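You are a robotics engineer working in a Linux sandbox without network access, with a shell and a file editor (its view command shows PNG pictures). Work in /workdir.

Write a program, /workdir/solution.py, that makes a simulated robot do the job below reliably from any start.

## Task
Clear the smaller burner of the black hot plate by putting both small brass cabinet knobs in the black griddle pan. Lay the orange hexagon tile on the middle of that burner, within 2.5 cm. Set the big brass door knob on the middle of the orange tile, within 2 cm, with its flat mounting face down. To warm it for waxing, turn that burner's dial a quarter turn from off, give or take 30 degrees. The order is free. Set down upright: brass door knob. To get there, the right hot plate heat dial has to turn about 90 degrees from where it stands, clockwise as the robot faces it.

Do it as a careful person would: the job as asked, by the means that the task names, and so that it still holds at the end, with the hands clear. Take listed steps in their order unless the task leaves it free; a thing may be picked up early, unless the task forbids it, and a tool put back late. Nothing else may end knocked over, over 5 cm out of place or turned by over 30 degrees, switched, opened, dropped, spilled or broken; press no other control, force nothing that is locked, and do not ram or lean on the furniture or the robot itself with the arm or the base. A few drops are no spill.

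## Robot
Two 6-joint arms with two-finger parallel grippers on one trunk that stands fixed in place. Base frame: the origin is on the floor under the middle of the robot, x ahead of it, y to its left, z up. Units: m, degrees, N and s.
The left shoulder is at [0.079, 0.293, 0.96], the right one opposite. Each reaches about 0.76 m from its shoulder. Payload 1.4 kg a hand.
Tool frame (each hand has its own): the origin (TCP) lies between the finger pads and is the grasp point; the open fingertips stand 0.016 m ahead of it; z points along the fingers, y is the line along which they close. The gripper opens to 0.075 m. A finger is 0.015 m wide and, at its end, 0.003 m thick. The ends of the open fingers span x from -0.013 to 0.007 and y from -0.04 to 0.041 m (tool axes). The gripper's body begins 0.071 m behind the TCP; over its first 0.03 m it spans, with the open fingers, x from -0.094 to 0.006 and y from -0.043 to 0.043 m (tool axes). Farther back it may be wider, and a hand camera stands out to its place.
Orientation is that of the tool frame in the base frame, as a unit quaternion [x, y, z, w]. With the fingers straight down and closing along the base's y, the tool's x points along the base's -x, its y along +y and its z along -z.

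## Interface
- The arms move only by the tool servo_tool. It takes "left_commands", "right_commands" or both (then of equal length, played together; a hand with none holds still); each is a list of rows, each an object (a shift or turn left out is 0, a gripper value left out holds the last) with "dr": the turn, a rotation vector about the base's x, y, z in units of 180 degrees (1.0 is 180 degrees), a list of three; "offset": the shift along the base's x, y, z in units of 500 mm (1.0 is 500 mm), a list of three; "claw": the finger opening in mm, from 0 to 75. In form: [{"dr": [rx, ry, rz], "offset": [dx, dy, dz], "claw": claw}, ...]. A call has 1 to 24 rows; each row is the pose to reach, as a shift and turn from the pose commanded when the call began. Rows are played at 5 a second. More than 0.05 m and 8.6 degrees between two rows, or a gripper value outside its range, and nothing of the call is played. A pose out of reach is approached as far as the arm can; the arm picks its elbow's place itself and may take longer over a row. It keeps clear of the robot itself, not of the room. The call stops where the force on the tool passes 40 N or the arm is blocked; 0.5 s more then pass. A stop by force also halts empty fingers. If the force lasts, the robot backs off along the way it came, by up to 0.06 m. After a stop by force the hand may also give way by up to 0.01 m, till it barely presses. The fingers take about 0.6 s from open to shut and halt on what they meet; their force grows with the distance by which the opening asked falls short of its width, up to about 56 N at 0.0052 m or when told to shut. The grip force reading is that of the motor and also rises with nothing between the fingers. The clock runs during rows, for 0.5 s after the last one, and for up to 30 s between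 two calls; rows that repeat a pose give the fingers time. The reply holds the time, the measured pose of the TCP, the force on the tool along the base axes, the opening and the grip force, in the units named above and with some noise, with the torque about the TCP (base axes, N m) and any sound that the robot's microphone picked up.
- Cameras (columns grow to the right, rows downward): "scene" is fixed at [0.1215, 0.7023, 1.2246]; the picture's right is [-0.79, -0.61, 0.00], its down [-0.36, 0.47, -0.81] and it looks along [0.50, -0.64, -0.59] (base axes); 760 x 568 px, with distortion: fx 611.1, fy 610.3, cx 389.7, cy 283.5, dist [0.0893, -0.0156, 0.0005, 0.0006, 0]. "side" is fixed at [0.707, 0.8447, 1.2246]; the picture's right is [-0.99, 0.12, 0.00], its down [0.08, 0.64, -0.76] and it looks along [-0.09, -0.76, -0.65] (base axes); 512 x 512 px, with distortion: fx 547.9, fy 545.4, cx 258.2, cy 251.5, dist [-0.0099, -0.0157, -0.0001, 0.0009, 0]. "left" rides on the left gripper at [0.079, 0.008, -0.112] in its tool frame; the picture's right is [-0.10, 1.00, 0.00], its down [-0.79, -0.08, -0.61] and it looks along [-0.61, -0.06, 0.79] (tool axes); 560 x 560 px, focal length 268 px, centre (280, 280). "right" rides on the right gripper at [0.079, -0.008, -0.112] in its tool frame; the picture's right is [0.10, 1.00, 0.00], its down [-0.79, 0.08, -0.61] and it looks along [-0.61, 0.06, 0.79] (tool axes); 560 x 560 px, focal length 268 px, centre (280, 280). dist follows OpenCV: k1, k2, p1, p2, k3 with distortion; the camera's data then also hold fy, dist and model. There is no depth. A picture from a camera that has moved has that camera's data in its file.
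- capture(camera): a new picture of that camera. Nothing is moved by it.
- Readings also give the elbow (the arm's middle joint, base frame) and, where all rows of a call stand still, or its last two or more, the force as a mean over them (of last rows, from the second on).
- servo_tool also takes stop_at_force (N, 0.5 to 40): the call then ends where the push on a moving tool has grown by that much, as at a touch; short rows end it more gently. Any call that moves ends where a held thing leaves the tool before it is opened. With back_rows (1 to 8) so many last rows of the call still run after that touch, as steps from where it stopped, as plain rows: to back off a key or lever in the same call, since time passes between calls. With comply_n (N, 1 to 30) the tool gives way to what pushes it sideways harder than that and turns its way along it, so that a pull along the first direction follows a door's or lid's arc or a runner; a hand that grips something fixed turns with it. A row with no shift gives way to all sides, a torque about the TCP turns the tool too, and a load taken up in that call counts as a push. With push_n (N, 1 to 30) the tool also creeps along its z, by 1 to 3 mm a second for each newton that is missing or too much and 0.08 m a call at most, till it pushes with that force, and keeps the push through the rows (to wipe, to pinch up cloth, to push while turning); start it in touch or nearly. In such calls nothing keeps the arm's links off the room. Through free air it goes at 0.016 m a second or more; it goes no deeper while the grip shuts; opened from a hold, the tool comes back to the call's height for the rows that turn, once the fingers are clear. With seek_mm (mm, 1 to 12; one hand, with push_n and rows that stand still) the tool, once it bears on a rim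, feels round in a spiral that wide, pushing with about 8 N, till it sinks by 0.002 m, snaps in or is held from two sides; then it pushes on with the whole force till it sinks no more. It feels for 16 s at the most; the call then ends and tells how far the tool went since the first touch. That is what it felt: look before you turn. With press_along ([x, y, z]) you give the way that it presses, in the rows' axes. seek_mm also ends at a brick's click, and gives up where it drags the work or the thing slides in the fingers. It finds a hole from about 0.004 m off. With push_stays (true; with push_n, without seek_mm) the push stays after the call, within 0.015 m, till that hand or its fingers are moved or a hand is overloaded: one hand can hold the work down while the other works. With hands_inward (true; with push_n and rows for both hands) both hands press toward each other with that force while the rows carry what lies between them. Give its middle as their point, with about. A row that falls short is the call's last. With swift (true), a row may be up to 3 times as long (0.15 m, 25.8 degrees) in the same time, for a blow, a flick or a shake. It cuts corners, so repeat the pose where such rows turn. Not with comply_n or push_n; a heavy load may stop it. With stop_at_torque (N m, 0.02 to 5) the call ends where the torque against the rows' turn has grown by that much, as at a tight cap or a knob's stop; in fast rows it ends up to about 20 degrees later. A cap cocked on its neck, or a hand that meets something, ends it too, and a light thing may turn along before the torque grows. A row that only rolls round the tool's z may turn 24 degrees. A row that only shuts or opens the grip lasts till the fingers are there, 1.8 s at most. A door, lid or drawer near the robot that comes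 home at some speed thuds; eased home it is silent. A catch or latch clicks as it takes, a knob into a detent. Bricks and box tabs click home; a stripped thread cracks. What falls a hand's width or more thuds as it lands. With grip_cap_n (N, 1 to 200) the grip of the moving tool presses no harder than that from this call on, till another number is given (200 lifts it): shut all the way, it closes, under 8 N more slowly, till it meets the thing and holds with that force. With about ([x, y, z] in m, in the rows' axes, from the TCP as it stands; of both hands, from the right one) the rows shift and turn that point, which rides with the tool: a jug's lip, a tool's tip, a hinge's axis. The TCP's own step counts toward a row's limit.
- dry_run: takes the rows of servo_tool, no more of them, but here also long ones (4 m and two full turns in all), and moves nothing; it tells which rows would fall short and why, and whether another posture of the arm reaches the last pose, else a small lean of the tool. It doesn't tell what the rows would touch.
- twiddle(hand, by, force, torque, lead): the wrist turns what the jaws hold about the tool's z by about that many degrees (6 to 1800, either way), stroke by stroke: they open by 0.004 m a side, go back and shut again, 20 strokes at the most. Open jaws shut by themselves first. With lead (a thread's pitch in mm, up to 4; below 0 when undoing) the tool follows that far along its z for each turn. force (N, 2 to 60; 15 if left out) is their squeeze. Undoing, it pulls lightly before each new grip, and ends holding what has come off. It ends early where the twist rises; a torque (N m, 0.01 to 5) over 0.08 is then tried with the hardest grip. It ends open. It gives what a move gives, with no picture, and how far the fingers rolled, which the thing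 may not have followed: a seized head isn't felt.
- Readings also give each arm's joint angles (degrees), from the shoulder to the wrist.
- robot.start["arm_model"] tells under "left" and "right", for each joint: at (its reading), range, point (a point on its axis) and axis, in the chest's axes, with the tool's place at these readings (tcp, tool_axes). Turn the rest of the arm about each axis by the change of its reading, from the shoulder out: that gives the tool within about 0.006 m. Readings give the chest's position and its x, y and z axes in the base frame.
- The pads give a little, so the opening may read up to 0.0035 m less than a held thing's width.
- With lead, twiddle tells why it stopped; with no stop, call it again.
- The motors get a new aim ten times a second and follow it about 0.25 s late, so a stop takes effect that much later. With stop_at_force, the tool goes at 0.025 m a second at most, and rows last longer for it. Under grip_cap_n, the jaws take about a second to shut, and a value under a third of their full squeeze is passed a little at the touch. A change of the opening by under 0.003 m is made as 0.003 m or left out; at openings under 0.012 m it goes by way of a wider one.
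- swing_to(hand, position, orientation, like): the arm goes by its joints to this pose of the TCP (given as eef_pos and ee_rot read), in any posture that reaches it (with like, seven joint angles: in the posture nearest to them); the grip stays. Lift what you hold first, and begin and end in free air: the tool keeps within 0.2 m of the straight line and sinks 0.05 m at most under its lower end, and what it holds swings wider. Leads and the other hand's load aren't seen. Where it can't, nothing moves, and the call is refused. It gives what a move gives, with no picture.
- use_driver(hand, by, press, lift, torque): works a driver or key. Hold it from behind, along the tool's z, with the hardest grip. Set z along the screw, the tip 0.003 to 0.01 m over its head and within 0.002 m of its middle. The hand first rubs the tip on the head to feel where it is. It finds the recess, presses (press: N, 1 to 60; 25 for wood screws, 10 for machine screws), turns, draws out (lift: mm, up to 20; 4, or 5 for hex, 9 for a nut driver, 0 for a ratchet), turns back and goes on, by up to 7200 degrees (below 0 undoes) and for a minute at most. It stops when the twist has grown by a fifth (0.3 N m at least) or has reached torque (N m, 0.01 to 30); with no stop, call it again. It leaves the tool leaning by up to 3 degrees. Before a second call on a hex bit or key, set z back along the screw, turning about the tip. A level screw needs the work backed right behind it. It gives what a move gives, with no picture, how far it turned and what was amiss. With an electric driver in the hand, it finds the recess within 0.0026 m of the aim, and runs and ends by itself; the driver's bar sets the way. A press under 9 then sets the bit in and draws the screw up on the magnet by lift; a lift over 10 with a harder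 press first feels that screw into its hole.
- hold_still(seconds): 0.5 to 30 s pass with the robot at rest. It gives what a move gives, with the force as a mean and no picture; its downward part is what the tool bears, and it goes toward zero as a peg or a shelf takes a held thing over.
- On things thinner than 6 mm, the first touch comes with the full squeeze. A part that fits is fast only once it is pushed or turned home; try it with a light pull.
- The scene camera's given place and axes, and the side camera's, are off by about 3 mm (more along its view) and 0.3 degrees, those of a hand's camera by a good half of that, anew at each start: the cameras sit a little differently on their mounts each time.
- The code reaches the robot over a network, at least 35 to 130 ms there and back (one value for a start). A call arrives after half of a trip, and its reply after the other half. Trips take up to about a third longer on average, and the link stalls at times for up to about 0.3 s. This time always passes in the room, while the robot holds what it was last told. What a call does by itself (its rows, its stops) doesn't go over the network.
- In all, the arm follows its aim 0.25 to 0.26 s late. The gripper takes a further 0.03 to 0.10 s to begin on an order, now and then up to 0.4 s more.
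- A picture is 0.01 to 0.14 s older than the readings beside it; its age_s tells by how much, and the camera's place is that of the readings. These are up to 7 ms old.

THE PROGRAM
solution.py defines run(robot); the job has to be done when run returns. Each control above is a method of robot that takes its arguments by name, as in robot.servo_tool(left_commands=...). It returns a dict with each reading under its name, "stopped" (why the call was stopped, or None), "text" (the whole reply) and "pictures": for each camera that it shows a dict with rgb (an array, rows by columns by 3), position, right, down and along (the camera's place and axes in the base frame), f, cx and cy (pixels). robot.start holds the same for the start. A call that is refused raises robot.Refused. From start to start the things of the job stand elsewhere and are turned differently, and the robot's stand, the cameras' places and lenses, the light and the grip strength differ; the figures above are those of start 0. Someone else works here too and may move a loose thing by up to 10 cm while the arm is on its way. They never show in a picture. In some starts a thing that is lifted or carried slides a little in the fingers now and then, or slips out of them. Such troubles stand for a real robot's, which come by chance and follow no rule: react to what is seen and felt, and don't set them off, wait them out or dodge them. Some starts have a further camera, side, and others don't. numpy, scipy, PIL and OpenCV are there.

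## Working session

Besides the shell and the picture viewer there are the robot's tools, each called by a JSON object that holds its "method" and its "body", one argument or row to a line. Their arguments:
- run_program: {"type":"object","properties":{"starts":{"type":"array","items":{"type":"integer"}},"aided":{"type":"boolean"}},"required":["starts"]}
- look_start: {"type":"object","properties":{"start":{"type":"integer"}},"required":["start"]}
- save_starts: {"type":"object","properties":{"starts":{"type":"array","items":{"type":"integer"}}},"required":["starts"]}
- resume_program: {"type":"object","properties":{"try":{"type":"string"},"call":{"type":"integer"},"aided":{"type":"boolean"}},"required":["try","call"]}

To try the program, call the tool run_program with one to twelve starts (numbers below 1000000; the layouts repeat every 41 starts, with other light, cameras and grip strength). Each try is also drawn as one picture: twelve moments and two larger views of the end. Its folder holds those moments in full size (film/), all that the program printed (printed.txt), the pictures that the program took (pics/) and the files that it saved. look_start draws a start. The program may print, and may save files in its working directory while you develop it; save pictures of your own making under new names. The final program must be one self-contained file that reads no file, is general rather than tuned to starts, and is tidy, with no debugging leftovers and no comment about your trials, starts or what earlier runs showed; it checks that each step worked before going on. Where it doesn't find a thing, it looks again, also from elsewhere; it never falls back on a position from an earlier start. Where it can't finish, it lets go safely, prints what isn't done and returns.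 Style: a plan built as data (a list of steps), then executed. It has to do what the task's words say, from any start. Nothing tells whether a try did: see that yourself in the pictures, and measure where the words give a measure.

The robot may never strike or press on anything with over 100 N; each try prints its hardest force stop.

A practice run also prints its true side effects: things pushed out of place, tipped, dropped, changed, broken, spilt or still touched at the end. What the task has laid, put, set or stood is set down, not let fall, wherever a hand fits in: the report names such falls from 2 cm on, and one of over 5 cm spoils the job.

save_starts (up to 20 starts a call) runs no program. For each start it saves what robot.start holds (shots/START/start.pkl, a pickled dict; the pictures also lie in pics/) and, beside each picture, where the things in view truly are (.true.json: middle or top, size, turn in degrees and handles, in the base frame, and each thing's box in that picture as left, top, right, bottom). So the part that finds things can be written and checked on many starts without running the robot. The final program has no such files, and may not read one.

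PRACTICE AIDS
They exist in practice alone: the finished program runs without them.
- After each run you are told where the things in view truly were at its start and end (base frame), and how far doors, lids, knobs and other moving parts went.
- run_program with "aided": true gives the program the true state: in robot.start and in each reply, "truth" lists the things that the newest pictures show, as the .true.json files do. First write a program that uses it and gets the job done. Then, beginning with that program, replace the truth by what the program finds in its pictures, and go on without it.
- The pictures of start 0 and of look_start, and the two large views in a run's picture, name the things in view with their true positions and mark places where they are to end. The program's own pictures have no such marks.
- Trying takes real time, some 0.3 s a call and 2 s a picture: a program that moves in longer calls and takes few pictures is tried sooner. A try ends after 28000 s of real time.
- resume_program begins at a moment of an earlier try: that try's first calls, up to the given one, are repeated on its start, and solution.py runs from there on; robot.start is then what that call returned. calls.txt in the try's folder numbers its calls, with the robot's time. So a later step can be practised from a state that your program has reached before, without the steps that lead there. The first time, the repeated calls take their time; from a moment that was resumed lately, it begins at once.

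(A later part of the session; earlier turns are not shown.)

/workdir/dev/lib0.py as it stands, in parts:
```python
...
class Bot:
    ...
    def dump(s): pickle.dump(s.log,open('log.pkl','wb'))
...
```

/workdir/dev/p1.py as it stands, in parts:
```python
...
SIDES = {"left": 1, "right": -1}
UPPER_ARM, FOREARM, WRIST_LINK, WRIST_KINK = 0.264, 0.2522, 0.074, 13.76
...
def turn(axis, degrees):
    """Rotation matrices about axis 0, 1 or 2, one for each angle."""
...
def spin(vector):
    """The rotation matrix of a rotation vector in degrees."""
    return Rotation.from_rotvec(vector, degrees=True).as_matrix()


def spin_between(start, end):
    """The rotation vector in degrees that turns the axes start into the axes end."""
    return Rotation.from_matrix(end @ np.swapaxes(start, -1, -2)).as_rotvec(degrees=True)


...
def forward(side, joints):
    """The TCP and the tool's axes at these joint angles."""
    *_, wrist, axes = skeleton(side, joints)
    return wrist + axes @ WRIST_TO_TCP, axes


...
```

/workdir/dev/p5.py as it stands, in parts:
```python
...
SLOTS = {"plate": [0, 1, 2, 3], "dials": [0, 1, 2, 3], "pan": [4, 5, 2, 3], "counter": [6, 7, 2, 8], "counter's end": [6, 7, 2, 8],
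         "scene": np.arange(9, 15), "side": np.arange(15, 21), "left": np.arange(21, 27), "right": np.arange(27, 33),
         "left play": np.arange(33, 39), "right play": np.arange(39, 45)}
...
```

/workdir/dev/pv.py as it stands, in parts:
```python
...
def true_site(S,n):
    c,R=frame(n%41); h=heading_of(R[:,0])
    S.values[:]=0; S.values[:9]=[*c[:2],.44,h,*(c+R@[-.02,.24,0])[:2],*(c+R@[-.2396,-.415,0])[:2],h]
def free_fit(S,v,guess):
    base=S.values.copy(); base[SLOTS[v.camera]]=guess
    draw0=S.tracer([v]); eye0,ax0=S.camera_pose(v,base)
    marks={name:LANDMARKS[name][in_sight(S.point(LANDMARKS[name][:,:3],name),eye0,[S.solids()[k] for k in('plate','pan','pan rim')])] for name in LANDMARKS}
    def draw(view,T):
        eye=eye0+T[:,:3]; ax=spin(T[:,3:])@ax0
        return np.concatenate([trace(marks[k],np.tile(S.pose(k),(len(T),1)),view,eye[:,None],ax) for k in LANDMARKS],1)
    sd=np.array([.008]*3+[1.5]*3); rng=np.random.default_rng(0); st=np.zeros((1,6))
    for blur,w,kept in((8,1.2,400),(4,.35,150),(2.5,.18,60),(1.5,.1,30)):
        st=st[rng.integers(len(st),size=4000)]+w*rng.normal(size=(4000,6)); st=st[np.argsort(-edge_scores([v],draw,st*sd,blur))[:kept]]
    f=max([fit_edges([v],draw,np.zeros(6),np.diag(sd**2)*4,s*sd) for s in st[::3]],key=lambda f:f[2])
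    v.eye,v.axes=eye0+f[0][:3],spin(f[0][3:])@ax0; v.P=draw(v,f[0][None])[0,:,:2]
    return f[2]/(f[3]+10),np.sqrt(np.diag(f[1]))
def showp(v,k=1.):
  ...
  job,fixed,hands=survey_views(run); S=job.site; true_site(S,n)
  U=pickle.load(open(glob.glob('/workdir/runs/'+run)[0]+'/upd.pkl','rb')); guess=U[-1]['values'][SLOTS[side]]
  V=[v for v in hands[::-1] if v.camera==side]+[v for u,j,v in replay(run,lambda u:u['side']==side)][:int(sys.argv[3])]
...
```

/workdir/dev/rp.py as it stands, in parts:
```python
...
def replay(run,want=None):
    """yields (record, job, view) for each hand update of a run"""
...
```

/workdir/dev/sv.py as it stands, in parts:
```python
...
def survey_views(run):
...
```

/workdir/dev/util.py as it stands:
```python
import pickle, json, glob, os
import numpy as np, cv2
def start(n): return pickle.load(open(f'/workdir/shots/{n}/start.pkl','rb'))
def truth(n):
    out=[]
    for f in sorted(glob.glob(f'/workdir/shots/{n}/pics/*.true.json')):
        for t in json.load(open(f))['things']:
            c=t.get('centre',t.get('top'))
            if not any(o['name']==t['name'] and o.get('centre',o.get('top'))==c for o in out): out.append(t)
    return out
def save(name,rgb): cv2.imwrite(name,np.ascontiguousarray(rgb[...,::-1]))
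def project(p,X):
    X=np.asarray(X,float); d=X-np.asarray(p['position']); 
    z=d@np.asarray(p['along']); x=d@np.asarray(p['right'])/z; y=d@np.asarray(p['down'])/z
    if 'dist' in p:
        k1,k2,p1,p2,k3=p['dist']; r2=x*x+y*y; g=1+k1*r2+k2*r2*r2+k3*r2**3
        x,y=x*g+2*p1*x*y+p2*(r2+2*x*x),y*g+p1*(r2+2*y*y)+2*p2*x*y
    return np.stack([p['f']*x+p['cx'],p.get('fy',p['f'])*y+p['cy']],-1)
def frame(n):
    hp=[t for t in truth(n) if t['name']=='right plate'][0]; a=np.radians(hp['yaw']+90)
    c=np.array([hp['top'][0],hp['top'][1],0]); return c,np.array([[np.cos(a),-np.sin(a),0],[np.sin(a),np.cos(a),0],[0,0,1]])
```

View /workdir/dev/c1.png

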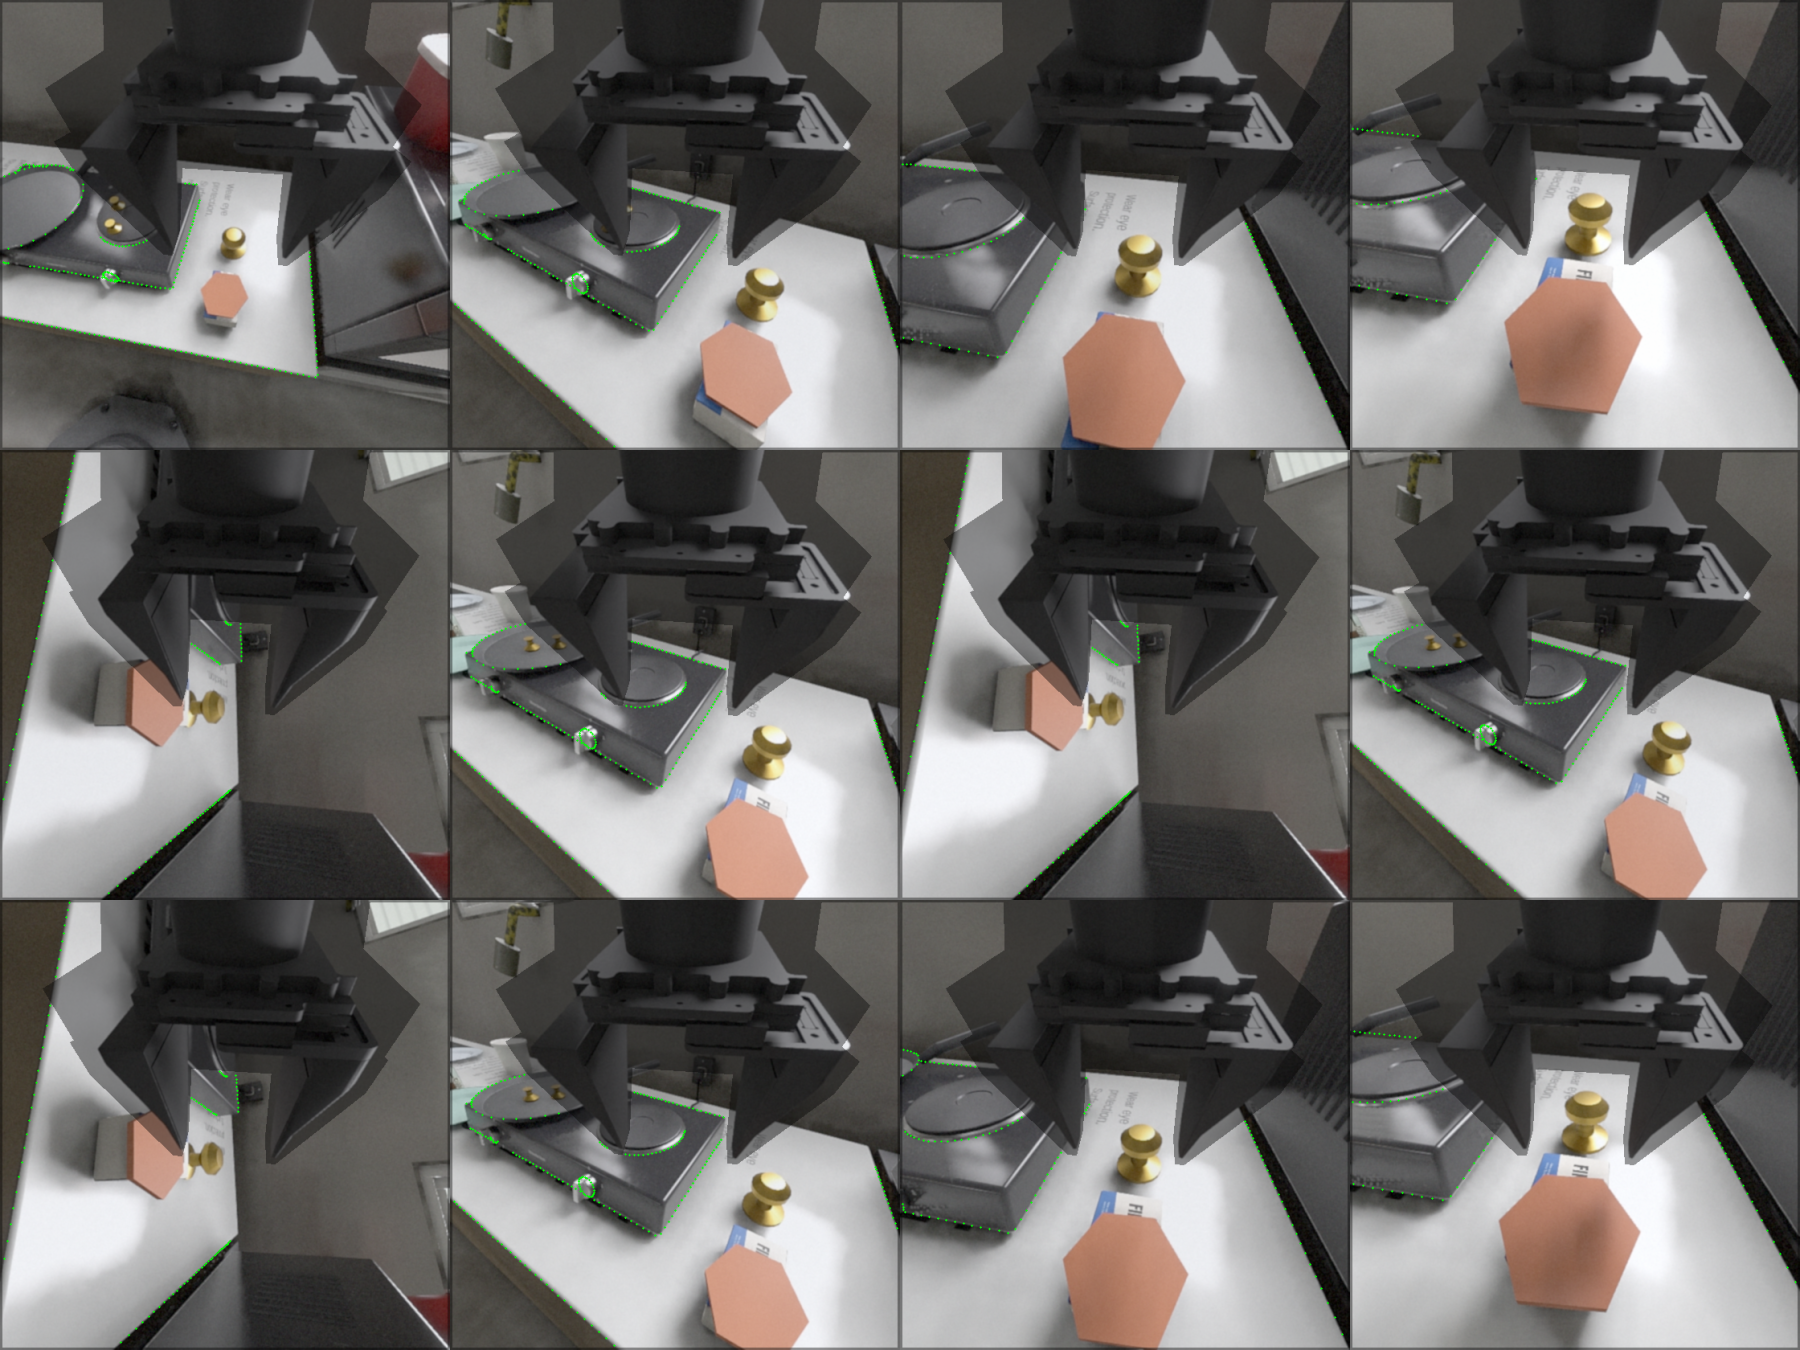

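```bash
cd /workdir/dev; export OMP_NUM_THREADS=1; sed -i 's/return f\[2\]\/(f\[3\]+10),np.sqrt(np.diag(f\[1\]))/v.cov=f[1]; return f[2]\/(f[3]+10),np.sqrt(np.diag(f[1]))/' pv.py; cat > pv2.py <<'E'
from pv import *
out=[]
for run in sys.argv[2:]:
  n=int(run.split('start')[1]); job,fixed,hands=survey_views(run); S=job.site; true_site(S,n)
  U=pickle.load(open(glob.glob('/workdir/runs/'+run)[0]+'/upd.pkl','rb'))
  V=[(None,v) for v in hands[::-1]]+[(u,v) for u,j,v in replay(run)]
  for u,v in V:
    side=v.camera; r,sd=free_fit(S,v,U[-1]['values'][SLOTS[side]])
    out.append(dict(n=n,side=side,q=v.joints,r=r,eye=v.eye,axes=v.axes,cov=v.cov,mount=v.mount,load=u['load'] if u else 0,sense=u['sense'] if u else np.zeros(6),call=u['n'] if u else 0))
  pickle.dump(out,open(sys.argv[1],'wb'))
E
(python pv2.py ff1.pkl 035_start97 035_start83 035_start101 035_start103 035_start105 &  python pv2.py ff2.pkl 035_start107 035_start117 035_start120 035_start122 035_start90; wait) 2>&1 | tail
```

```text
(no output)
```

```bash
cd /workdir/dev; export OMP_NUM_THREADS=1; cat > pv3.py <<'E'
from ld import *
import pickle
from scipy.optimize import least_squares
D=pickle.load(open('ff1.pkl','rb'))+pickle.load(open('ff2.pkl','rb'))
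def res(d,off,mt=np.zeros(6),site=np.zeros(4)):
    tcp,tool=forward(d['side'],d['q']+off); eye=tcp+tool@(d['mount'][0]+mt[:3]/1e3); ax=tool@spin(mt[3:])@d['mount'][1]
    return np.r_[d['eye']+site[:3]/1e3-eye,spin_between(ax,d['axes'])]
def whiten(d): return np.linalg.inv(np.linalg.cholesky(d['cov']+np.diag([.0005]*3+[.05]*3)**2))
if __name__=='__main__':
  for n in sorted({d['n'] for d in D}):
    for s in SIDES:
        G=[d for d in D if d['n']==n and d['side']==s and d['r']>.45]
        W=[whiten(d) for d in G]; line='%d %s %d '%(n,s,len(G))
        for name,k in(('off',6),('mount',12)):
            f=lambda x: np.r_[np.concatenate([w@res(d,x[:6],np.r_[x[6:],np.zeros(6)][:6]) for d,w in zip(G,W)]),x[:6]/3,x[6:]/np.array([2,2,2,.2,.2,.2])[:k-6]]
            r=least_squares(f,np.zeros(k),loss='soft_l1'); e=np.linalg.norm(r.fun[:6*len(G)].reshape(-1,6),axis=1)
            line+='| %s %s chi med %.1f start %.1f '%(name,r.x,np.median(e),e[0])
        print(line)
E
python pv3.py
```

```text
83 left 35 | off [ 0.   0.7 -1.5  0.7 -0.1  0.3] chi med 4.3 start 6.1 | mount [ 0.1  0.3 -0.1 -0.4 -0.3  0.5 -4.  -0.2  3.   0.4  0.3  0. ] chi med 4.1 start 5.0 
83 right 8 | off [ 0.2 -2.1  3.7 -3.   0.1  1.8] chi med 6.7 start 14.3 | mount [ 0.6  0.2  0.6 -2.4  0.3  2.3  3.4 -3.5 -8.5 -0.   0.2  0. ] chi med 4.0 start 1.7 
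90 left 3 | off [ 0.3  0.2 -0.2  1.4 -1.3  1.4] chi med 1.3 start 4.5 | mount [ 0.4  0.5 -0.4  1.7 -1.3  1.5 -1.1 -0.3 -1.1  0.1 -0.3  0. ] chi med 0.6 start 1.5 
90 right 20 | off [-1.6  2.1 -3.2  4.5 -2.7  0.3] chi med 13.0 start 13.4 | mount [-1.7 -0.5  0.3  3.8 -3.7  0.2 -6.3 -1.  12.9  0.9  0.6  0. ] chi med 12.6 start 19.9 
97 left 9 | off [ 0.1  0.8 -1.   1.  -0.4  3.1] chi med 2.4 start 1.0 | mount [ 0.1  0.9 -1.1  1.  -0.3  3.1 -0.7  0.7 -0.8 -0.   0.  -0. ] chi med 2.5 start 1.0 
97 right 22 | off [-0.4  1.5 -3.4  5.4  0.3 -4.8] chi med 8.1 start 9.8 | mount [-1.  -1.8  0.3  5.3 -0.6 -5.4 -5.5  5.8 16.   0.8  0.1 -0.1] chi med 4.0 start 23.7 
101 left 11 | off [ 0.1 -0.   0.3  0.2 -0.3  0.6] chi med 5.2 start 6.6 | mount [ 0.4  0.8 -0.9  0.6 -0.4  0.7  0.4 -2.6 -5.   0.1  0.   0. ] chi med 3.9 start 1.8 
101 right 14 | off [-0.7 -2.3  4.4 -2.9 -0.9  2.8] chi med 6.8 start 27.0 | mount [ -0.2   0.3   0.8  -2.8  -0.4   2.8   6.5  -2.6 -11.9   0.   -0.3   0. ] chi med 3.9 start 4.4 
103 left 9 | off [ 0.8  2.1 -2.4  3.6 -1.  -0.1] chi med 7.8 start 2.9 | mount [ 0.7  2.9 -2.1  2.7 -0.5 -0.  -9.7  4.4 -6.2 -0.1  0.5 -0. ] chi med 7.2 start 3.8 
103 right 14 | off [-0.4  1.4 -3.   3.3  0.1 -1.6] chi med 7.3 start 7.1 | mount [-0.7  0.5 -1.8  3.3 -0.  -1.7 -2.5  3.3  5.4  0.  -0.  -0. ] chi med 6.9 start 8.0 
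105 left 12 | off [ 0.9 -1.5  2.7 -3.   1.8  1.1] chi med 2.8 start 8.1 | mount [ 0.8 -0.9  1.7 -2.5  1.3  1.   2.4  0.3 -2.5  0.4 -0.1  0. ] chi med 1.7 start 1.2 
105 right 24 | off [ 0.2 -0.3  0.7 -0.6  1.3 -1.4] chi med 5.1 start 12.3 | mount [ 0.1 -0.5  1.  -0.7  0.8 -1.5  1.   0.1  0.9  0.5 -0.1 -0. ] chi med 5.2 start 11.7 
107 left 23 | off [-0.2 -0.   0.3 -0.6 -1.6  0.5] chi med 5.0 start 7.8 | mount [-0.   0.1  0.2 -0.5 -1.2  0.6  0.1 -2.7 -0.6 -0.4 -0.2  0. ] chi med 5.4 start 5.5 
107 right 8 | off [-0.9  1.3 -2.3  2.8 -0.6  0.9] chi med 8.5 start 8.5 | mount [-0.4  1.3 -1.7  2.4 -0.2  1.4 -5.4 -4.8  0.1 -0.3  0.   0. ] chi med 7.8 start 3.4 
117 left 12 | off [ 0.3  0.9 -1.1  1.3 -0.1 -0.1] chi med 3.4 start 1.8 | mount [ 0.2  1.2 -1.2  1.3 -0.2 -0.1 -0.8  0.5 -1.6  0.1  0.1 -0. ] chi med 3.3 start 1.1 
117 right 19 | off [-0.1 -1.3  3.5 -4.2  0.2  4.5] chi med 6.9 start 13.3 | mount [-0.  -0.2  1.7 -3.5  0.3  4.4  3.4 -0.9 -5.3 -0.  -0.3  0. ] chi med 4.6 start 6.2 
120 left 23 | off [ 1.6  1.7 -3.2  3.8  1.   1.4] chi med 10.6 start 11.5 | mount [ 1.7  0.5 -0.9  3.1  1.   1.3 -6.1 -0.5  8.2  0.3  0.1  0. ] chi med 4.5 start 10.2 
120 right 10 | off [-0.7 -1.9  4.9 -5.9 -1.6 -2.2] chi med 4.5 start 14.2 | mount [-0.3 -1.   3.2 -5.3 -0.9 -2.1  3.7 -0.8 -4.3 -0.3 -0.2  0. ] chi med 4.1 start 7.2 
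122 left 9 | off [-0.4 -1.8  4.4 -6.4 -0.8  0.9] chi med 4.3 start 11.2 | mount [-0.2 -0.8  2.4 -5.6 -0.4  1.   3.9 -2.3 -6.8 -0.5  0.2  0. ] chi med 2.8 start 2.8 
122 right 15 | off [ 0.6 -1.1  2.5 -3.   1.8  0.8] chi med 6.4 start 15.2 | mount [ 0.6 -0.1  1.  -2.5  2.1  0.8  2.2  0.3 -5.4 -0.1 -0.3 -0. ] chi med 4.8 start 5.3 
```

```bash
cd /workdir/dev; export OMP_NUM_THREADS=1; cat > pv4.py <<'E'
from pv3 import *
for n,s in eval(sys.argv[1]):
    print(n,s); last=None
    for d in D:
        if d['n']==n and d['side']==s and d['r']>.45:
            if last is not None and np.abs(last-d['q']).max()<3: continue
            last=d['q']
            tcp,tool=forward(s,d['q']); T=d['axes']@d['mount'][1].T; t=d['eye']-T@d['mount'][0]
            print('%3d'%d['call'],d['q'].round(),'%.2f'%d['r'],'dTCP',(t-tcp)*1e3,'tool',(t-tcp)@tool*1e3,'rot tool',spin_between(tool,T)@tool,'sd',(np.sqrt(np.diag(d['cov']))[:3]*1e3).round())
E
python pv4.py "[(90,'right'),(97,'right'),(101,'right'),(120,'left')]"
```

```text
90 right
  0 [-12.  27.  83.  56.  -0. -13.] 0.68 dTCP [ 1.5  7.6 -1.2] tool [-1.5  7.6  1.3] rot tool [-3.3  3.2  1.6] sd [3. 2. 2.]
  0 [  6.  51. 109. -16.   3.  -1.] 0.57 dTCP [ 3.  -3.5 -7.8] tool [ 0.6 -3.4  8.3] rot tool [-2.3  4.3  1.5] sd [1. 2. 1.]
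 14 [ 21.  63.  89. -23.   2.  -0.] 0.74 dTCP [  4.7  -9.  -12.1] tool [ 6.5 -9.6 10.6] rot tool [-1.7  4.8  1.4] sd [1. 2. 2.]
 16 [ 22.  74.  82. -28.   2.  -0.] 0.55 dTCP [  2.1 -11.4  -9.1] tool [  7.5 -11.1   6. ] rot tool [-2.9  3.2  1.7] sd [1. 1. 2.]
 36 [38. 73. 60. -6.  2. -0.] 0.66 dTCP [  4.5 -13.  -15.8] tool [ 13.4 -12.7   9.9] rot tool [-1.3  4.9  1.4] sd [3. 2. 2.]
 40 [ 22.  70.  73. -19.   2.  -0.] 0.82 dTCP [  2.9  -6.8 -16. ] tool [10.7 -6.9 12.1] rot tool [-1.7  4.7  1.2] sd [2. 2. 2.]
 42 [ 22.  81.  65. -22.   2.  -0.] 0.62 dTCP [ -9.8  -9.9 -12. ] tool [17.5 -5.5  0.4] rot tool [-0.9  3.7  1.2] sd [1. 3. 2.]
 52 [44. 91. 41. -8.  2. -0.] 0.50 dTCP [ -8.3 -28.    3.9] tool [ 16.2 -15.  -19.5] rot tool [-0.7  5.   1.9] sd [5. 7. 2.]
 58 [ 44.  73.  63. -12.   2.  -0.] 0.66 dTCP [  8.1 -15.4 -17.1] tool [ 15.2 -16.3  10. ] rot tool [-1.9  5.1  1.1] sd [1. 2. 2.]
 62 [ -8.  72.  76.  -1.  -2. -14.] 0.69 dTCP [ 1.8  4.1 -6.8] tool [0.1 4.2 7. ] rot tool [-3.1  3.7  1.4] sd [1. 1. 1.]
 75 [-48.  96. 100. -71. -64.  40.] 0.61 dTCP [17.3  6.  -1.1] tool [-2.2  4.7 17.6] rot tool [-0.9  2.6  5.1] sd [1. 3. 2.]
 84 [ 14.  90.  82. -69.  -0.  88.] 0.70 dTCP [ -2.   -3.7 -16.1] tool [ -2.5 -15.8   4.5] rot tool [3.3 2.1 0.9] sd [1. 2. 3.]
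 93 [ 15.  84.  96. -78.  -1.  88.] 0.67 dTCP [ -7.4  -1.5 -16.3] tool [  1.1 -17.9   0.6] rot tool [3.1 2.3 0.8] sd [2. 4. 4.]
 97 [ -6.  73.  84. -29.   3.  -0.] 0.80 dTCP [  1.1   1.6 -12.4] tool [ 7.1  2.3 10.2] rot tool [-2.2  4.8  1.3] sd [4. 2. 2.]
 99 [ -6.  85.  74. -31.   2.  -1.] 0.60 dTCP [-12.3  -0.8 -10.4] tool [16.  -1.9  0.6] rot tool [-2.8  4.6  1.7] sd [14.  3.  2.]
113 [ 19.  78.  62. -12.   3.  -0.] 0.73 dTCP [  2.4  -9.3 -13.8] tool [ 9.1 -9.  10.9] rot tool [-1.8  4.9  1.4] sd [2. 2. 2.]
120 [ 19.  63.  77. -12.   2.  -0.] 0.76 dTCP [  2.1  -7.2 -13.9] tool [ 9.  -7.1 11. ] rot tool [-1.7  4.6  1.3] sd [2. 2. 2.]
124 [ 53.  89.  78. -14.  65.   8.] 0.47 dTCP [ 20.2 -18.6 -14.9] tool [ 6.   0.1 30.7] rot tool [-1.4  2.4 -2.4] sd [1. 2. 2.]
134 [ 23.  99. 100. -85.   2.  39.] 0.46 dTCP [ 12.7  -6.7 -19. ] tool [  0.9 -14.2  19.1] rot tool [1.7 2.9 2.3] sd [2. 3. 2.]
136 [ 23.  90. 109. -86.   2.  40.] 0.51 dTCP [  9.9  -6.3 -16.8] tool [  1.7 -13.1  15.7] rot tool [1.5 4.5 1.2] sd [1. 2. 1.]
97 right
  0 [11. 39. 87. 40. -1. 11.] 0.67 dTCP [-0.5 -2.8  2.4] tool [ 0.4 -2.8 -2.5] rot tool [ 1.   3.5 -3.8] sd [3. 2. 2.]
  0 [23. 54. 98. -8. -1.  4.] 0.67 dTCP [  0.8 -11.2  -4.8] tool [  4.5 -11.    2.9] rot tool [ 0.7  4.1 -4. ] sd [1. 1. 2.]
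 57 [12. 73. 72.  3.  2. 12.] 0.72 dTCP [-1.5 -7.6 -3.1] tool [ 2.3 -7.7  2.3] rot tool [ 0.9  3.9 -4.3] sd [1. 2. 1.]
 64 [12. 78. 76. -4.  2. 11.] 0.60 dTCP [-0.  -2.3 -5.1] tool [ 1.5 -2.5  4.8] rot tool [ 2.1  4.  -4.7] sd [2. 2. 2.]
 69 [ 46.  96. 101. -77.  64. -42.] 0.77 dTCP [ 18.  -10.5  -3.6] tool [ 1.8 -3.2 20.9] rot tool [-0.8  1.1 -8.4] sd [1. 7. 4.]
 72 [ 25.  53. 100. -10.   0.   5.] 0.66 dTCP [-0.4 -9.3 -6.5] tool [ 5.8 -8.8  4.3] rot tool [ 0.8  4.2 -4.5] sd [1. 1. 2.]
 76 [ 46.  96. 100. -77.  64. -41.] 0.76 dTCP [ 16.7 -12.9  -4.1] tool [ 4.6 -3.  20.7] rot tool [-0.9  1.1 -8.4] sd [1. 6. 4.]
 79 [ 24.  53. 101. -11.  -1.   4.] 0.69 dTCP [-0.7 -9.3 -6.5] tool [ 6.  -8.7  4.2] rot tool [ 0.7  4.2 -4.4] sd [1. 1. 2.]
 83 [ 46.  97. 101. -78.  64. -41.] 0.76 dTCP [ 17.3 -10.4  -3.5] tool [ 2.  -3.  20.2] rot tool [-0.9  1.3 -8.5] sd [1. 7. 4.]
 86 [ 24.  53. 101. -12.  -0.   5.] 0.67 dTCP [-0.8 -9.3 -6.7] tool [ 6.1 -8.7  4.2] rot tool [ 0.7  4.2 -4.4] sd [1. 1. 2.]
 90 [12. 70. 81. -4.  2. 11.] 0.67 dTCP [-1.9 -5.1 -3.2] tool [ 2.8 -5.2  2.2] rot tool [ 0.7  3.9 -4.6] sd [1. 2. 1.]
 97 [11. 77. 79. -8.  2. 11.] 0.59 dTCP [-0.3 -2.  -5.1] tool [ 1.9 -2.2  4.7] rot tool [ 1.9  4.2 -4.6] sd [2. 3. 3.]
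101 [11. 71. 82. -6.  2. 11.] 0.68 dTCP [-2.1 -5.1 -4.2] tool [ 3.3 -5.3  3.2] rot tool [ 0.8  3.8 -4.6] sd [1. 2. 2.]
107 [11. 77. 79. -8.  2. 11.] 0.60 dTCP [-0.1 -0.7 -5. ] tool [ 1.7 -0.9  4.7] rot tool [ 2.   4.2 -4.7] sd [2. 3. 3.]
111 [11. 70. 83. -6.  2. 11.] 0.70 dTCP [-2.3 -5.1 -4.2] tool [ 3.4 -5.2  3.1] rot tool [ 0.7  4.  -4.5] sd [1. 2. 2.]
117 [11. 77. 79. -9.  2. 11.] 0.61 dTCP [ 0.  -0.8 -5.4] tool [ 1.7 -0.9  5.1] rot tool [ 2.   4.3 -4.6] sd [2. 3. 3.]
121 [11. 70. 84. -7.  2. 11.] 0.69 dTCP [-2.3 -5.2 -4.3] tool [ 3.5 -5.4  3.2] rot tool [ 0.7  3.9 -4.5] sd [1. 2. 2.]
127 [11. 77. 79. -9.  1. 11.] 0.57 dTCP [-1.3 -3.  -4.8] tool [ 2.8 -3.2  4. ] rot tool [ 1.5  4.2 -4.5] sd [2. 2. 3.]
132 [ 46.  97. 102. -79.  65. -41.] 0.77 dTCP [17.9 -9.5 -3.2] tool [ 0.8 -3.1 20.3] rot tool [-0.7  1.2 -8.5] sd [1. 8. 5.]
135 [ 24.  53. 101. -12.  -0.   5.] 0.68 dTCP [-0.6 -9.4 -6.8] tool [ 6.1 -8.9  4.4] rot tool [ 0.7  4.2 -4.4] sd [1. 1. 2.]
139 [ 48.  97. 101. -78.  65. -40.] 0.76 dTCP [ 17.9 -11.3  -3.5] tool [ 2.7 -3.4 21.1] rot tool [-0.7  1.1 -8.3] sd [1. 7. 4.]
142 [ 24.  53. 101. -13.  -0.   4.] 0.64 dTCP [-0.8 -9.2 -7.3] tool [ 6.5 -8.6  4.7] rot tool [ 0.7  4.2 -4.4] sd [1. 1. 2.]
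101 right
  0 [17. 25. 83. 58. -0. 17.] 0.64 dTCP [-5.9  3.9  5.8] tool [ 5.9  3.9 -5.7] rot tool [-0.8 -2.4  3.3] sd [3. 2. 2.]
  0 [22. 63. 81.  5.  1. -2.] 0.66 dTCP [-5.2 -1.4  7.4] tool [ 2.7  0.6 -8.7] rot tool [ 0.1 -2.1  3.2] sd [1. 1. 2.]
 76 [10. 87. 42. 26.  3.  8.] 0.69 dTCP [-4.6 -1.8  7. ] tool [ 3.1 -1.9 -7.8] rot tool [-0.8 -1.7  3.4] sd [2. 2. 2.]
 82 [10. 89. 47. 17.  4.  8.] 0.64 dTCP [-3.5  4.3  4.4] tool [ 2.2  4.3 -5.2] rot tool [ 0.3 -1.9  2.7] sd [2. 3. 2.]
 86 [10. 82. 53. 18.  4.  8.] 0.71 dTCP [-5.3  0.9  6.4] tool [ 3.7  0.8 -7.5] rot tool [-0.7 -1.7  3.1] sd [1. 2. 2.]
 92 [10. 89. 48. 17.  4.  8.] 0.64 dTCP [-3.2  4.   4.9] tool [ 1.8  4.  -5.6] rot tool [ 0.3 -2.   2.7] sd [2. 3. 2.]
 96 [10. 82. 54. 18.  4.  8.] 0.67 dTCP [-13.8  -2.6   6.5] tool [12.1 -2.5 -9.4] rot tool [-1.2 -1.9  3.2] sd [2. 2. 2.]
103 [10. 89. 48. 17.  4.  8.] 0.65 dTCP [-3.1  3.8  4.8] tool [ 1.8  3.8 -5.4] rot tool [ 0.3 -1.9  2.7] sd [2. 3. 2.]
108 [ 38. 100.  92. -83.  49. -67.] 0.68 dTCP [-6.7 -8.1  6.4] tool [ 9.9 -3.8 -6.2] rot tool [ 1.2 -0.9  4.5] sd [1. 5. 4.]
116 [ 31. 101.  39. -27.  -4. -95.] 0.65 dTCP [ -6.  -10.7   9.5] tool [  5.3  -1.  -14.6] rot tool [ 1.6 -0.1  2.6] sd [2. 1. 1.]
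125 [ 30.  92.  56. -36.  -5. -96.] 0.57 dTCP [ -6.  -11.7   8.7] tool [  6.1   0.1 -14.5] rot tool [ 1.8 -0.3  2.6] sd [2. 2. 1.]
130 [ 24.  89.  69. -45.  37.  20.] 0.54 dTCP [ 1.5 -9.1 -6.4] tool [ 4.  -7.8  7. ] rot tool [-0.1 -1.5  2.6] sd [11.  3.  4.]
132 [ 23. 102.  56. -45.  37.  20.] 0.52 dTCP [ 1.7  9.2 -4.2] tool [3.8 9.5 0.6] rot tool [-2.6 -0.7  5.4] sd [16.  8.  9.]
150 [ 29.  82.  57. -34.   1.  -2.] 0.59 dTCP [-11.9  -3.9   4.7] tool [  1.8   2.2 -13.1] rot tool [ 0.3 -1.4  2.7] sd [4. 3. 2.]
120 left
  0 [-12.  35.  69.  62.  -0. -11.] 0.72 dTCP [ 2.6  4.8 -2.8] tool [-2.5  4.8  2.9] rot tool [ 0.3  2.5 -0.4] sd [3. 1. 1.]
  0 [-20.  51.  98.  -4.  -1.  -1.] 0.64 dTCP [ 3.6  8.2 -6.3] tool [1.5 8.8 6.3] rot tool [ 0.6  2.7 -0.2] sd [1. 1. 1.]
 11 [-26.  65.  82. -17.  -1.  -1.] 0.73 dTCP [ 6.2 10.8 -9.3] tool [ 4.5 12.5  8.2] rot tool [0.5 3.1 0.1] sd [1. 1. 1.]
 13 [-26.  76.  75. -21.  -1.  -1.] 0.54 dTCP [ 7.  11.9 -9.8] tool [ 4.6 13.8  8.7] rot tool [0.6 3.  0.2] sd [1. 1. 1.]
 18 [-19.  50. 100.  -6.  -0.  -1.] 0.65 dTCP [ 2.6  5.6 -7. ] tool [2.  6.2 6.7] rot tool [0.7 2.8 0. ] sd [1. 1. 1.]
 22 [-26.  71.  65.  -7.  -1.  -2.] 0.79 dTCP [ 4.6 11.5 -9.5] tool [ 6.1 12.4  7.2] rot tool [0.4 3.  0.2] sd [1. 1. 2.]
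 24 [-27.  82.  57. -10.  -1.  -2.] 0.83 dTCP [  4.7  12.5 -10.4] tool [ 6.9 13.4  7.8] rot tool [0.6 3.  0.4] sd [1. 2. 1.]
 33 [ -5.  78.  73. -21.  -1.  -2.] 0.45 dTCP [-14.8  26.1  -3.2] tool [14.8 25.3 -6.9] rot tool [0.7 2.1 0.1] sd [5. 3. 2.]
 41 [ -4.  62.  88. -21.  -2.  -1.] 0.69 dTCP [ 3.7  2.8 -8.8] tool [2.4 2.8 9.2] rot tool [ 0.7  3.  -0.1] sd [2. 2. 2.]
 45 [-21.  72.  65.  -7.  -2.  -2.] 0.77 dTCP [ 3.8 10.4 -9. ] tool [ 5.2 11.1  7.4] rot tool [0.4 2.8 0.1] sd [2. 1. 2.]
 47 [-22.  83.  57. -10.  -2.  -2.] 0.82 dTCP [  4.9  11.5 -10.3] tool [ 5.5 12.4  8.8] rot tool [0.6 2.9 0.4] sd [1. 2. 1.]
 68 [ -0.  59.  98. -28.  -1.  -2.] 0.65 dTCP [ 4.1  2.3 -8.4] tool [1.7 2.2 9.2] rot tool [ 0.7  3.  -0.3] sd [2. 2. 1.]
150 [-32.  88. 109. -85.  -5. -55.] 0.54 dTCP [ 12.1  12.  -13.4] tool [-7.8 16.2 12.1] rot tool [-1.9  1.9  0.6] sd [1. 2. 2.]
152 [-32. 101.  92. -81.  -2. -55.] 0.46 dTCP [ 12.   11.4 -16.1] tool [-6.4 17.8 13.3] rot tool [ 0.5 -0.2  2.2] sd [2. 3. 2.]
160 [-56. 104.  48.   5. -58. -20.] 0.53 dTCP [14.7 20.2 -4.7] tool [ 5.2 12.4 21.5] rot tool [0.9 2.6 3.1] sd [1. 2. 2.]
162 [-56.  94.  59.   3. -58. -20.] 0.48 dTCP [17.1 17.  -8.5] tool [ 3.3  7.9 24.1] rot tool [-0.8  3.2  3. ] sd [1. 3. 2.]
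166 [-39.  87. 109. -84. -18. -51.] 0.51 dTCP [ 11.6  11.2 -14.4] tool [-2.8 16.  14.3] rot tool [-1.6  1.9  1.4] sd [1. 2. 2.]
168 [-37. 100.  92. -81. -16. -50.] 0.54 dTCP [ 11.7  12.8 -11.1] tool [-5.8 15.6 12.1] rot tool [-1.1  3.3  1.4] sd [2. 3. 2.]
173 [-19.  50. 101.  -7.  -1.  -1.] 0.62 dTCP [ 2.8  5.9 -7.3] tool [2.  6.4 7.2] rot tool [0.6 2.7 0.1] sd [1. 1. 1.]
177 [-47.  85. 106. -76. -34. -38.] 0.48 dTCP [ 16.   15.2 -12.6] tool [-0.8 17.1 18.7] rot tool [-0.9  1.9  2.2] sd [2. 2. 2.]
179 [-45.  99.  88. -74. -33. -37.] 0.58 dTCP [ 22.   12.1 -14. ] tool [-2.1 14.4 24.8] rot tool [-1.9  0.5  2.3] sd [3. 4. 2.]
185 [-57. 103.  66. -37. -59.  -2.] 0.52 dTCP [15.  14.6 -4.9] tool [ 5.8  9.1 18.6] rot tool [1.7 2.1 3.1] sd [2. 3. 2.]
```

```bash
cd /workdir/dev; export OMP_NUM_THREADS=1; cat > pv5.py <<'E'
from pv3 import *
for n in sorted({d['n'] for d in D}):
    for s in SIDES:
        G=[d for d in D if d['n']==n and d['side']==s and d['r']>.5]
        W=[whiten(d) for d in G]; line='%d %s %d '%(n,s,len(G))
        for name,k in(('base',9),('+mount',15)):
            f=lambda x: np.r_[np.concatenate([w@res(d,x[:6],np.r_[x[9:],np.zeros(6)][:6],-x[6:9]) for d,w in zip(G,W)]),x[:6]/3,x[6:9]/15,x[9:]/np.array([2,2,2,.2,.2,.2])[:k-9]]
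            r=least_squares(f,np.zeros(k),loss='soft_l1'); e=np.linalg.norm(r.fun[:6*len(G)].reshape(-1,6),axis=1); x=r.x
            line+='| %s chi %.1f st %.1f '%(x,np.median(e),e[0])
            if k==9: line+=str((forward(s,G[0]['q']+x[:6])[0]-forward(s,G[0]['q'])[0])*1e3+x[6:9])
        print(line)
E
python pv5.py
```

```text
83 left 32 | [-0.5  0.4  0.3 -0.5 -0.2 -0.1  8.9  3.   1.4] chi 3.7 st 6.2 [ 8.5  0.3 -2.4]| [-0.2  0.7  0.  -0.7 -0.3  0.2  5.5  1.7  4.3 -1.2 -0.3  3.   0.4  0.1  0. ] chi 3.4 st 4.1 
83 right 8 | [ 0.3  0.5 -1.1 -1.   0.1  2.  -6.5 -6.1  3.3] chi 3.3 st 3.0 [-1.8  3.5  3.7]| [ 0.3  1.3 -1.3 -1.7  0.1  1.9 -7.7 -3.8  9.7  0.7 -2.4  0.7  0.   0.2  0. ] chi 3.8 st 1.2 
90 left 3 | [-0.3  0.7  0.3  0.5 -1.4  0.9  5.6  3.   6. ] chi 0.4 st 1.8 [ 3.9  9.1 -0.1]| [-0.2  0.7  0.3  0.6 -1.3  1.   5.5  1.8  6.   0.4  0.2 -0.2 -0.  -0.1  0. ] chi 0.3 st 1.6 
90 right 17 | [-0.6  1.4 -0.   3.4 -2.5  0.9 24.  -4.   4.1] chi 4.0 st 4.0 [ 8.8  3.9 -0.3]| [-0.5  0.9  0.4  3.4 -2.4  1.  25.9 -3.9  0.1  1.  -0.6 -2.6  0.  -0.   0. ] chi 4.2 st 4.4 
97 left 8 | [ 0.   1.  -0.6  0.6 -0.3  3.   3.9  0.6  3.3] chi 2.0 st 2.0 [ 3.3  4.2 -0.7]| [-0.1  0.7 -0.2  0.3 -0.2  2.8  7.6  0.   2.9  2.9  0.3 -1.1 -0.1  0.   0. ] chi 2.0 st 1.8 
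97 right 22 | [-0.9 -1.8  2.6  3.5  0.  -5.3 20.9  9.  -7.8] chi 3.4 st 15.5 [-4.3 -4.8 -1.9]| [-0.5 -1.6  2.   3.9 -0.1 -4.9 22.5  4.1 -5.8  4.1  3.6  2.1  0.4 -0.3 -0.1] chi 2.4 st 14.1 
101 left 7 | [ 0.5  0.7 -0.3  0.2 -0.2  0.9 -0.1 -2.8  5.5] chi 4.1 st 4.1 [0.2 2.1 1.7]| [ 0.4  0.   0.3  0.3 -0.3  0.7  6.6 -0.9 -2.1  3.  -2.9 -6.2  0.  -0.1  0. ] chi 3.2 st 1.6 
101 right 14 | [-0.9  0.7  0.2 -2.4 -0.8  2.5 -8.8 -0.3 11.1] chi 4.7 st 6.8 [-0.2  1.1  5.1]| [-0.2  1.3 -0.4 -2.4 -0.5  2.9 -2.6 -1.9  8.8  6.2 -0.9 -7.   0.1 -0.2  0. ] chi 3.6 st 3.3 
103 left 8 | [ 0.7  3.5  3.1 -2.5 -0.6 -0.1 24.1 -6.9 27.7] chi 7.3 st 12.9 [12.2  6.6 -5.9]| [  0.5   3.2   2.6  -1.8  -0.4  -0.3  20.2 -13.7  24.3   0.2   9.8  -1.7  -0.2   0.1  -0. ] chi 6.5 st 6.3 
103 right 11 | [-0.1  0.9 -0.4  1.6  0.  -1.4 12.3  0.7  3.4] chi 3.7 st 3.4 [ 6.3 -2.4  1.5]| [-0.1  0.7  0.3  1.2 -0.  -1.5 14.4  2.1  1.5 -0.2 -0.4 -2.2  0.1 -0.   0. ] chi 3.6 st 3.3 
105 left 12 | [ 0.9 -0.1  0.6 -2.4  1.7  1.  -3.8  2.5  5. ] chi 2.3 st 2.9 [ 1.9 -0.4  2.9]| [ 0.8 -0.9  1.8 -2.6  1.3  1.   1.  -0.2  0.5  3.1  0.1 -2.4  0.4 -0.1  0. ] chi 1.7 st 1.3 
105 right 22 | [ 0.3  1.3  0.  -0.9  1.3 -1.3  4.9  1.1 11.1] chi 4.9 st 6.6 [ 5.1 -2.4  4.6]| [ 0.4  0.8  0.5 -1.   1.2 -1.4  8.8  1.1  8.5  3.7 -0.3 -1.6  0.1 -0.3  0. ] chi 4.1 st 4.9 
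107 left 18 | [ 0.1  1.6 -0.4 -1.3 -1.4  0.6  2.  -4.  11. ] chi 4.3 st 3.3 [6.3 0.8 1. ]| [ 0.1 -0.3  0.8 -0.5 -1.5  0.6  9.  -5.  -5.2  3.8 -1.2 -7.9 -0.1 -0.5  0. ] chi 3.8 st 2.6 
107 right 5 | [-0.2  0.4  1.1  0.5 -0.3  1.7 13.6 -1.7  4.7] chi 4.3 st 2.4 [ 5.  -4.8 -0.9]| [-0.1  0.5  1.1  0.3 -0.2  1.7 14.1 -2.3  6.5  0.8  0.1  0.6 -0.   0.2  0. ] chi 4.2 st 2.3 
117 left 11 | [ 0.3  0.5  0.5  0.4  0.  -0.1  5.7 -1.7  1.7] chi 3.5 st 3.6 [ 2.1  2.1 -2.8]| [ 0.2 -0.1  1.2  0.3 -0.3 -0.2 10.7 -3.3 -0.5  4.1 -0.1 -2.   0.2 -0.   0. ] chi 2.1 st 1.5 
117 right 19 | [ -0.3   0.5  -0.2  -2.5   0.1   4.2 -10.6  -2.8   4.5] chi 4.9 st 4.4 [ 0.3 -1.8  0.1]| [-0.2  0.5 -0.  -2.6  0.1  4.2 -7.6 -2.3  4.1  2.4  0.1 -1.1  0.1 -0.3  0. ] chi 4.2 st 3.6 
120 left 19 | [ 0.6  0.3  0.8  2.   1.1  0.4 20.1  1.4 -0.3] chi 3.5 st 3.8 [ 7.3  5.4 -2.9]| [ 0.6  0.2  0.8  2.2  1.1  0.3 22.2  2.9 -0.1  2.1 -1.6  0.1 -0.1 -0.2  0. ] chi 3.3 st 3.0 
120 right 10 | [-1.   0.5  2.2 -5.6 -1.6 -2.6 -5.5  1.8 11.3] chi 4.1 st 5.2 [ 4.4  2.7 -2. ]| [-0.6  0.5  1.5 -4.9 -1.2 -2.2 -4.8 -0.4  9.5  3.2  0.  -0.6 -0.2 -0.1 -0. ] chi 3.8 st 3.5 
122 left 7 | [  0.1   0.3   0.5  -4.6  -0.7   1.2 -11.6  -0.1   6. ] chi 2.1 st 2.1 [ 3.  -6.5 -0.4]| [-0.  -0.   0.9 -4.8 -0.6  1.1 -9.1 -0.8  2.9  1.   0.4 -2.8 -0.2  0.1 -0. ] chi 1.6 st 1.6 
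122 right 13 | [ 0.4  1.5 -0.2 -2.6  1.7  0.7 -2.4  0.8 13.4] chi 4.3 st 4.7 [8.1 1.1 4.9]| [ 0.6  0.6  0.6 -2.6  1.8  0.8  1.8  0.2  5.9  2.8  1.3 -4.5  0.1 -0.3 -0. ] chi 4.1 st 5.2 
```

```bash
cd /workdir/dev; export OMP_NUM_THREADS=1; cat > pv6.py <<'E'
from pv3 import *
def frames(q):
    a=turn(2,q[...,0]); b=a@turn(1,q[...,1]); c=b@turn(1,q[...,2]); d=c@turn(1,q[...,3]+WRIST_KINK); e=d@turn(0,q[...,4]); return [np.broadcast_to(np.eye(3),a.shape),a,b,c,d,e,e@turn(2,q[...,5])]
def pack(G): return dict(s=G[0]['side'],q=np.array([d['q'] for d in G]),eye=np.array([d['eye'] for d in G]),axes=np.array([d['axes'] for d in G]),m0=np.array([d['mount'][0] for d in G]),m1=np.array([d['mount'][1] for d in G]),W=np.array([whiten(d) for d in G]),load=np.array([d['load'] for d in G]))
def resid(P,off,shift,mt=np.zeros(6)):
    tcp,tool=forward(P['s'],P['q']+off); eye=tcp+np.einsum('nij,nj->ni',tool,P['m0']+mt[:3]/1e3)+shift; ax=tool@spin(mt[3:])@P['m1']
    return np.einsum('nij,nj->ni',P['W'],np.c_[P['eye']-eye,spin_between(ax,P['axes'])])
GR={(n,s):pack([d for d in D if d['n']==n and d['side']==s and d['r']>.5]) for n in sorted({d['n'] for d in D}) for s in SIDES}
if __name__=='__main__':
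  for k in range(7):
    tot=[]
    for key,P in GR.items():
        F=frames(P['q'])[k]
        f=lambda x: np.r_[resid(P,x[:6],F@x[6:9]/1e3,x[9:]).ravel(),x[:6]/[.7,.7,.7,3,3,3],x[6:9]/15,x[9:]/np.array([2,2,2,.2,.2,.2])]
        r=least_squares(f,np.zeros(15),loss='cauchy'); tot.append(r.cost)
    print(k,int(sum(tot)),np.array(tot).round())
E
python pv6.py
```

```text
0 737 [83. 27.  2. 62. 11. 46. 15. 48. 31. 32. 25. 66. 53. 19. 18. 65. 47. 28. 11. 48.]
1 832 [91. 26.  1. 96. 14. 55. 15. 47. 33. 36. 23. 77. 60. 20. 26. 67. 59. 26. 11. 47.]
2 899 [ 97.  29.   2. 108.  13.  72.  15.  52.  34.  40.  24.  80.  60.  21.  27.  70.  64.  31.  11.  50.]
3 867 [ 91.  27.   2. 103.  14.  71.  16.  51.  34.  39.  24.  78.  60.  20.  28.  67.  60.  28.  11.  45.]
4 838 [87. 27.  1. 97. 15. 55. 15. 49. 34. 39. 25. 70. 59. 21. 28. 70. 57. 27. 13. 48.]
5 869 [89. 27.  1. 99. 15. 63. 15. 49. 34. 40. 25. 81. 59. 21. 28. 68. 65. 30. 14. 47.]
6 914 [ 96.  28.   2. 109.  15.  72.  15.  50.  34.  41.  25.  85.  61.  21.  28.  71.  67.  31.  14.  50.]
```

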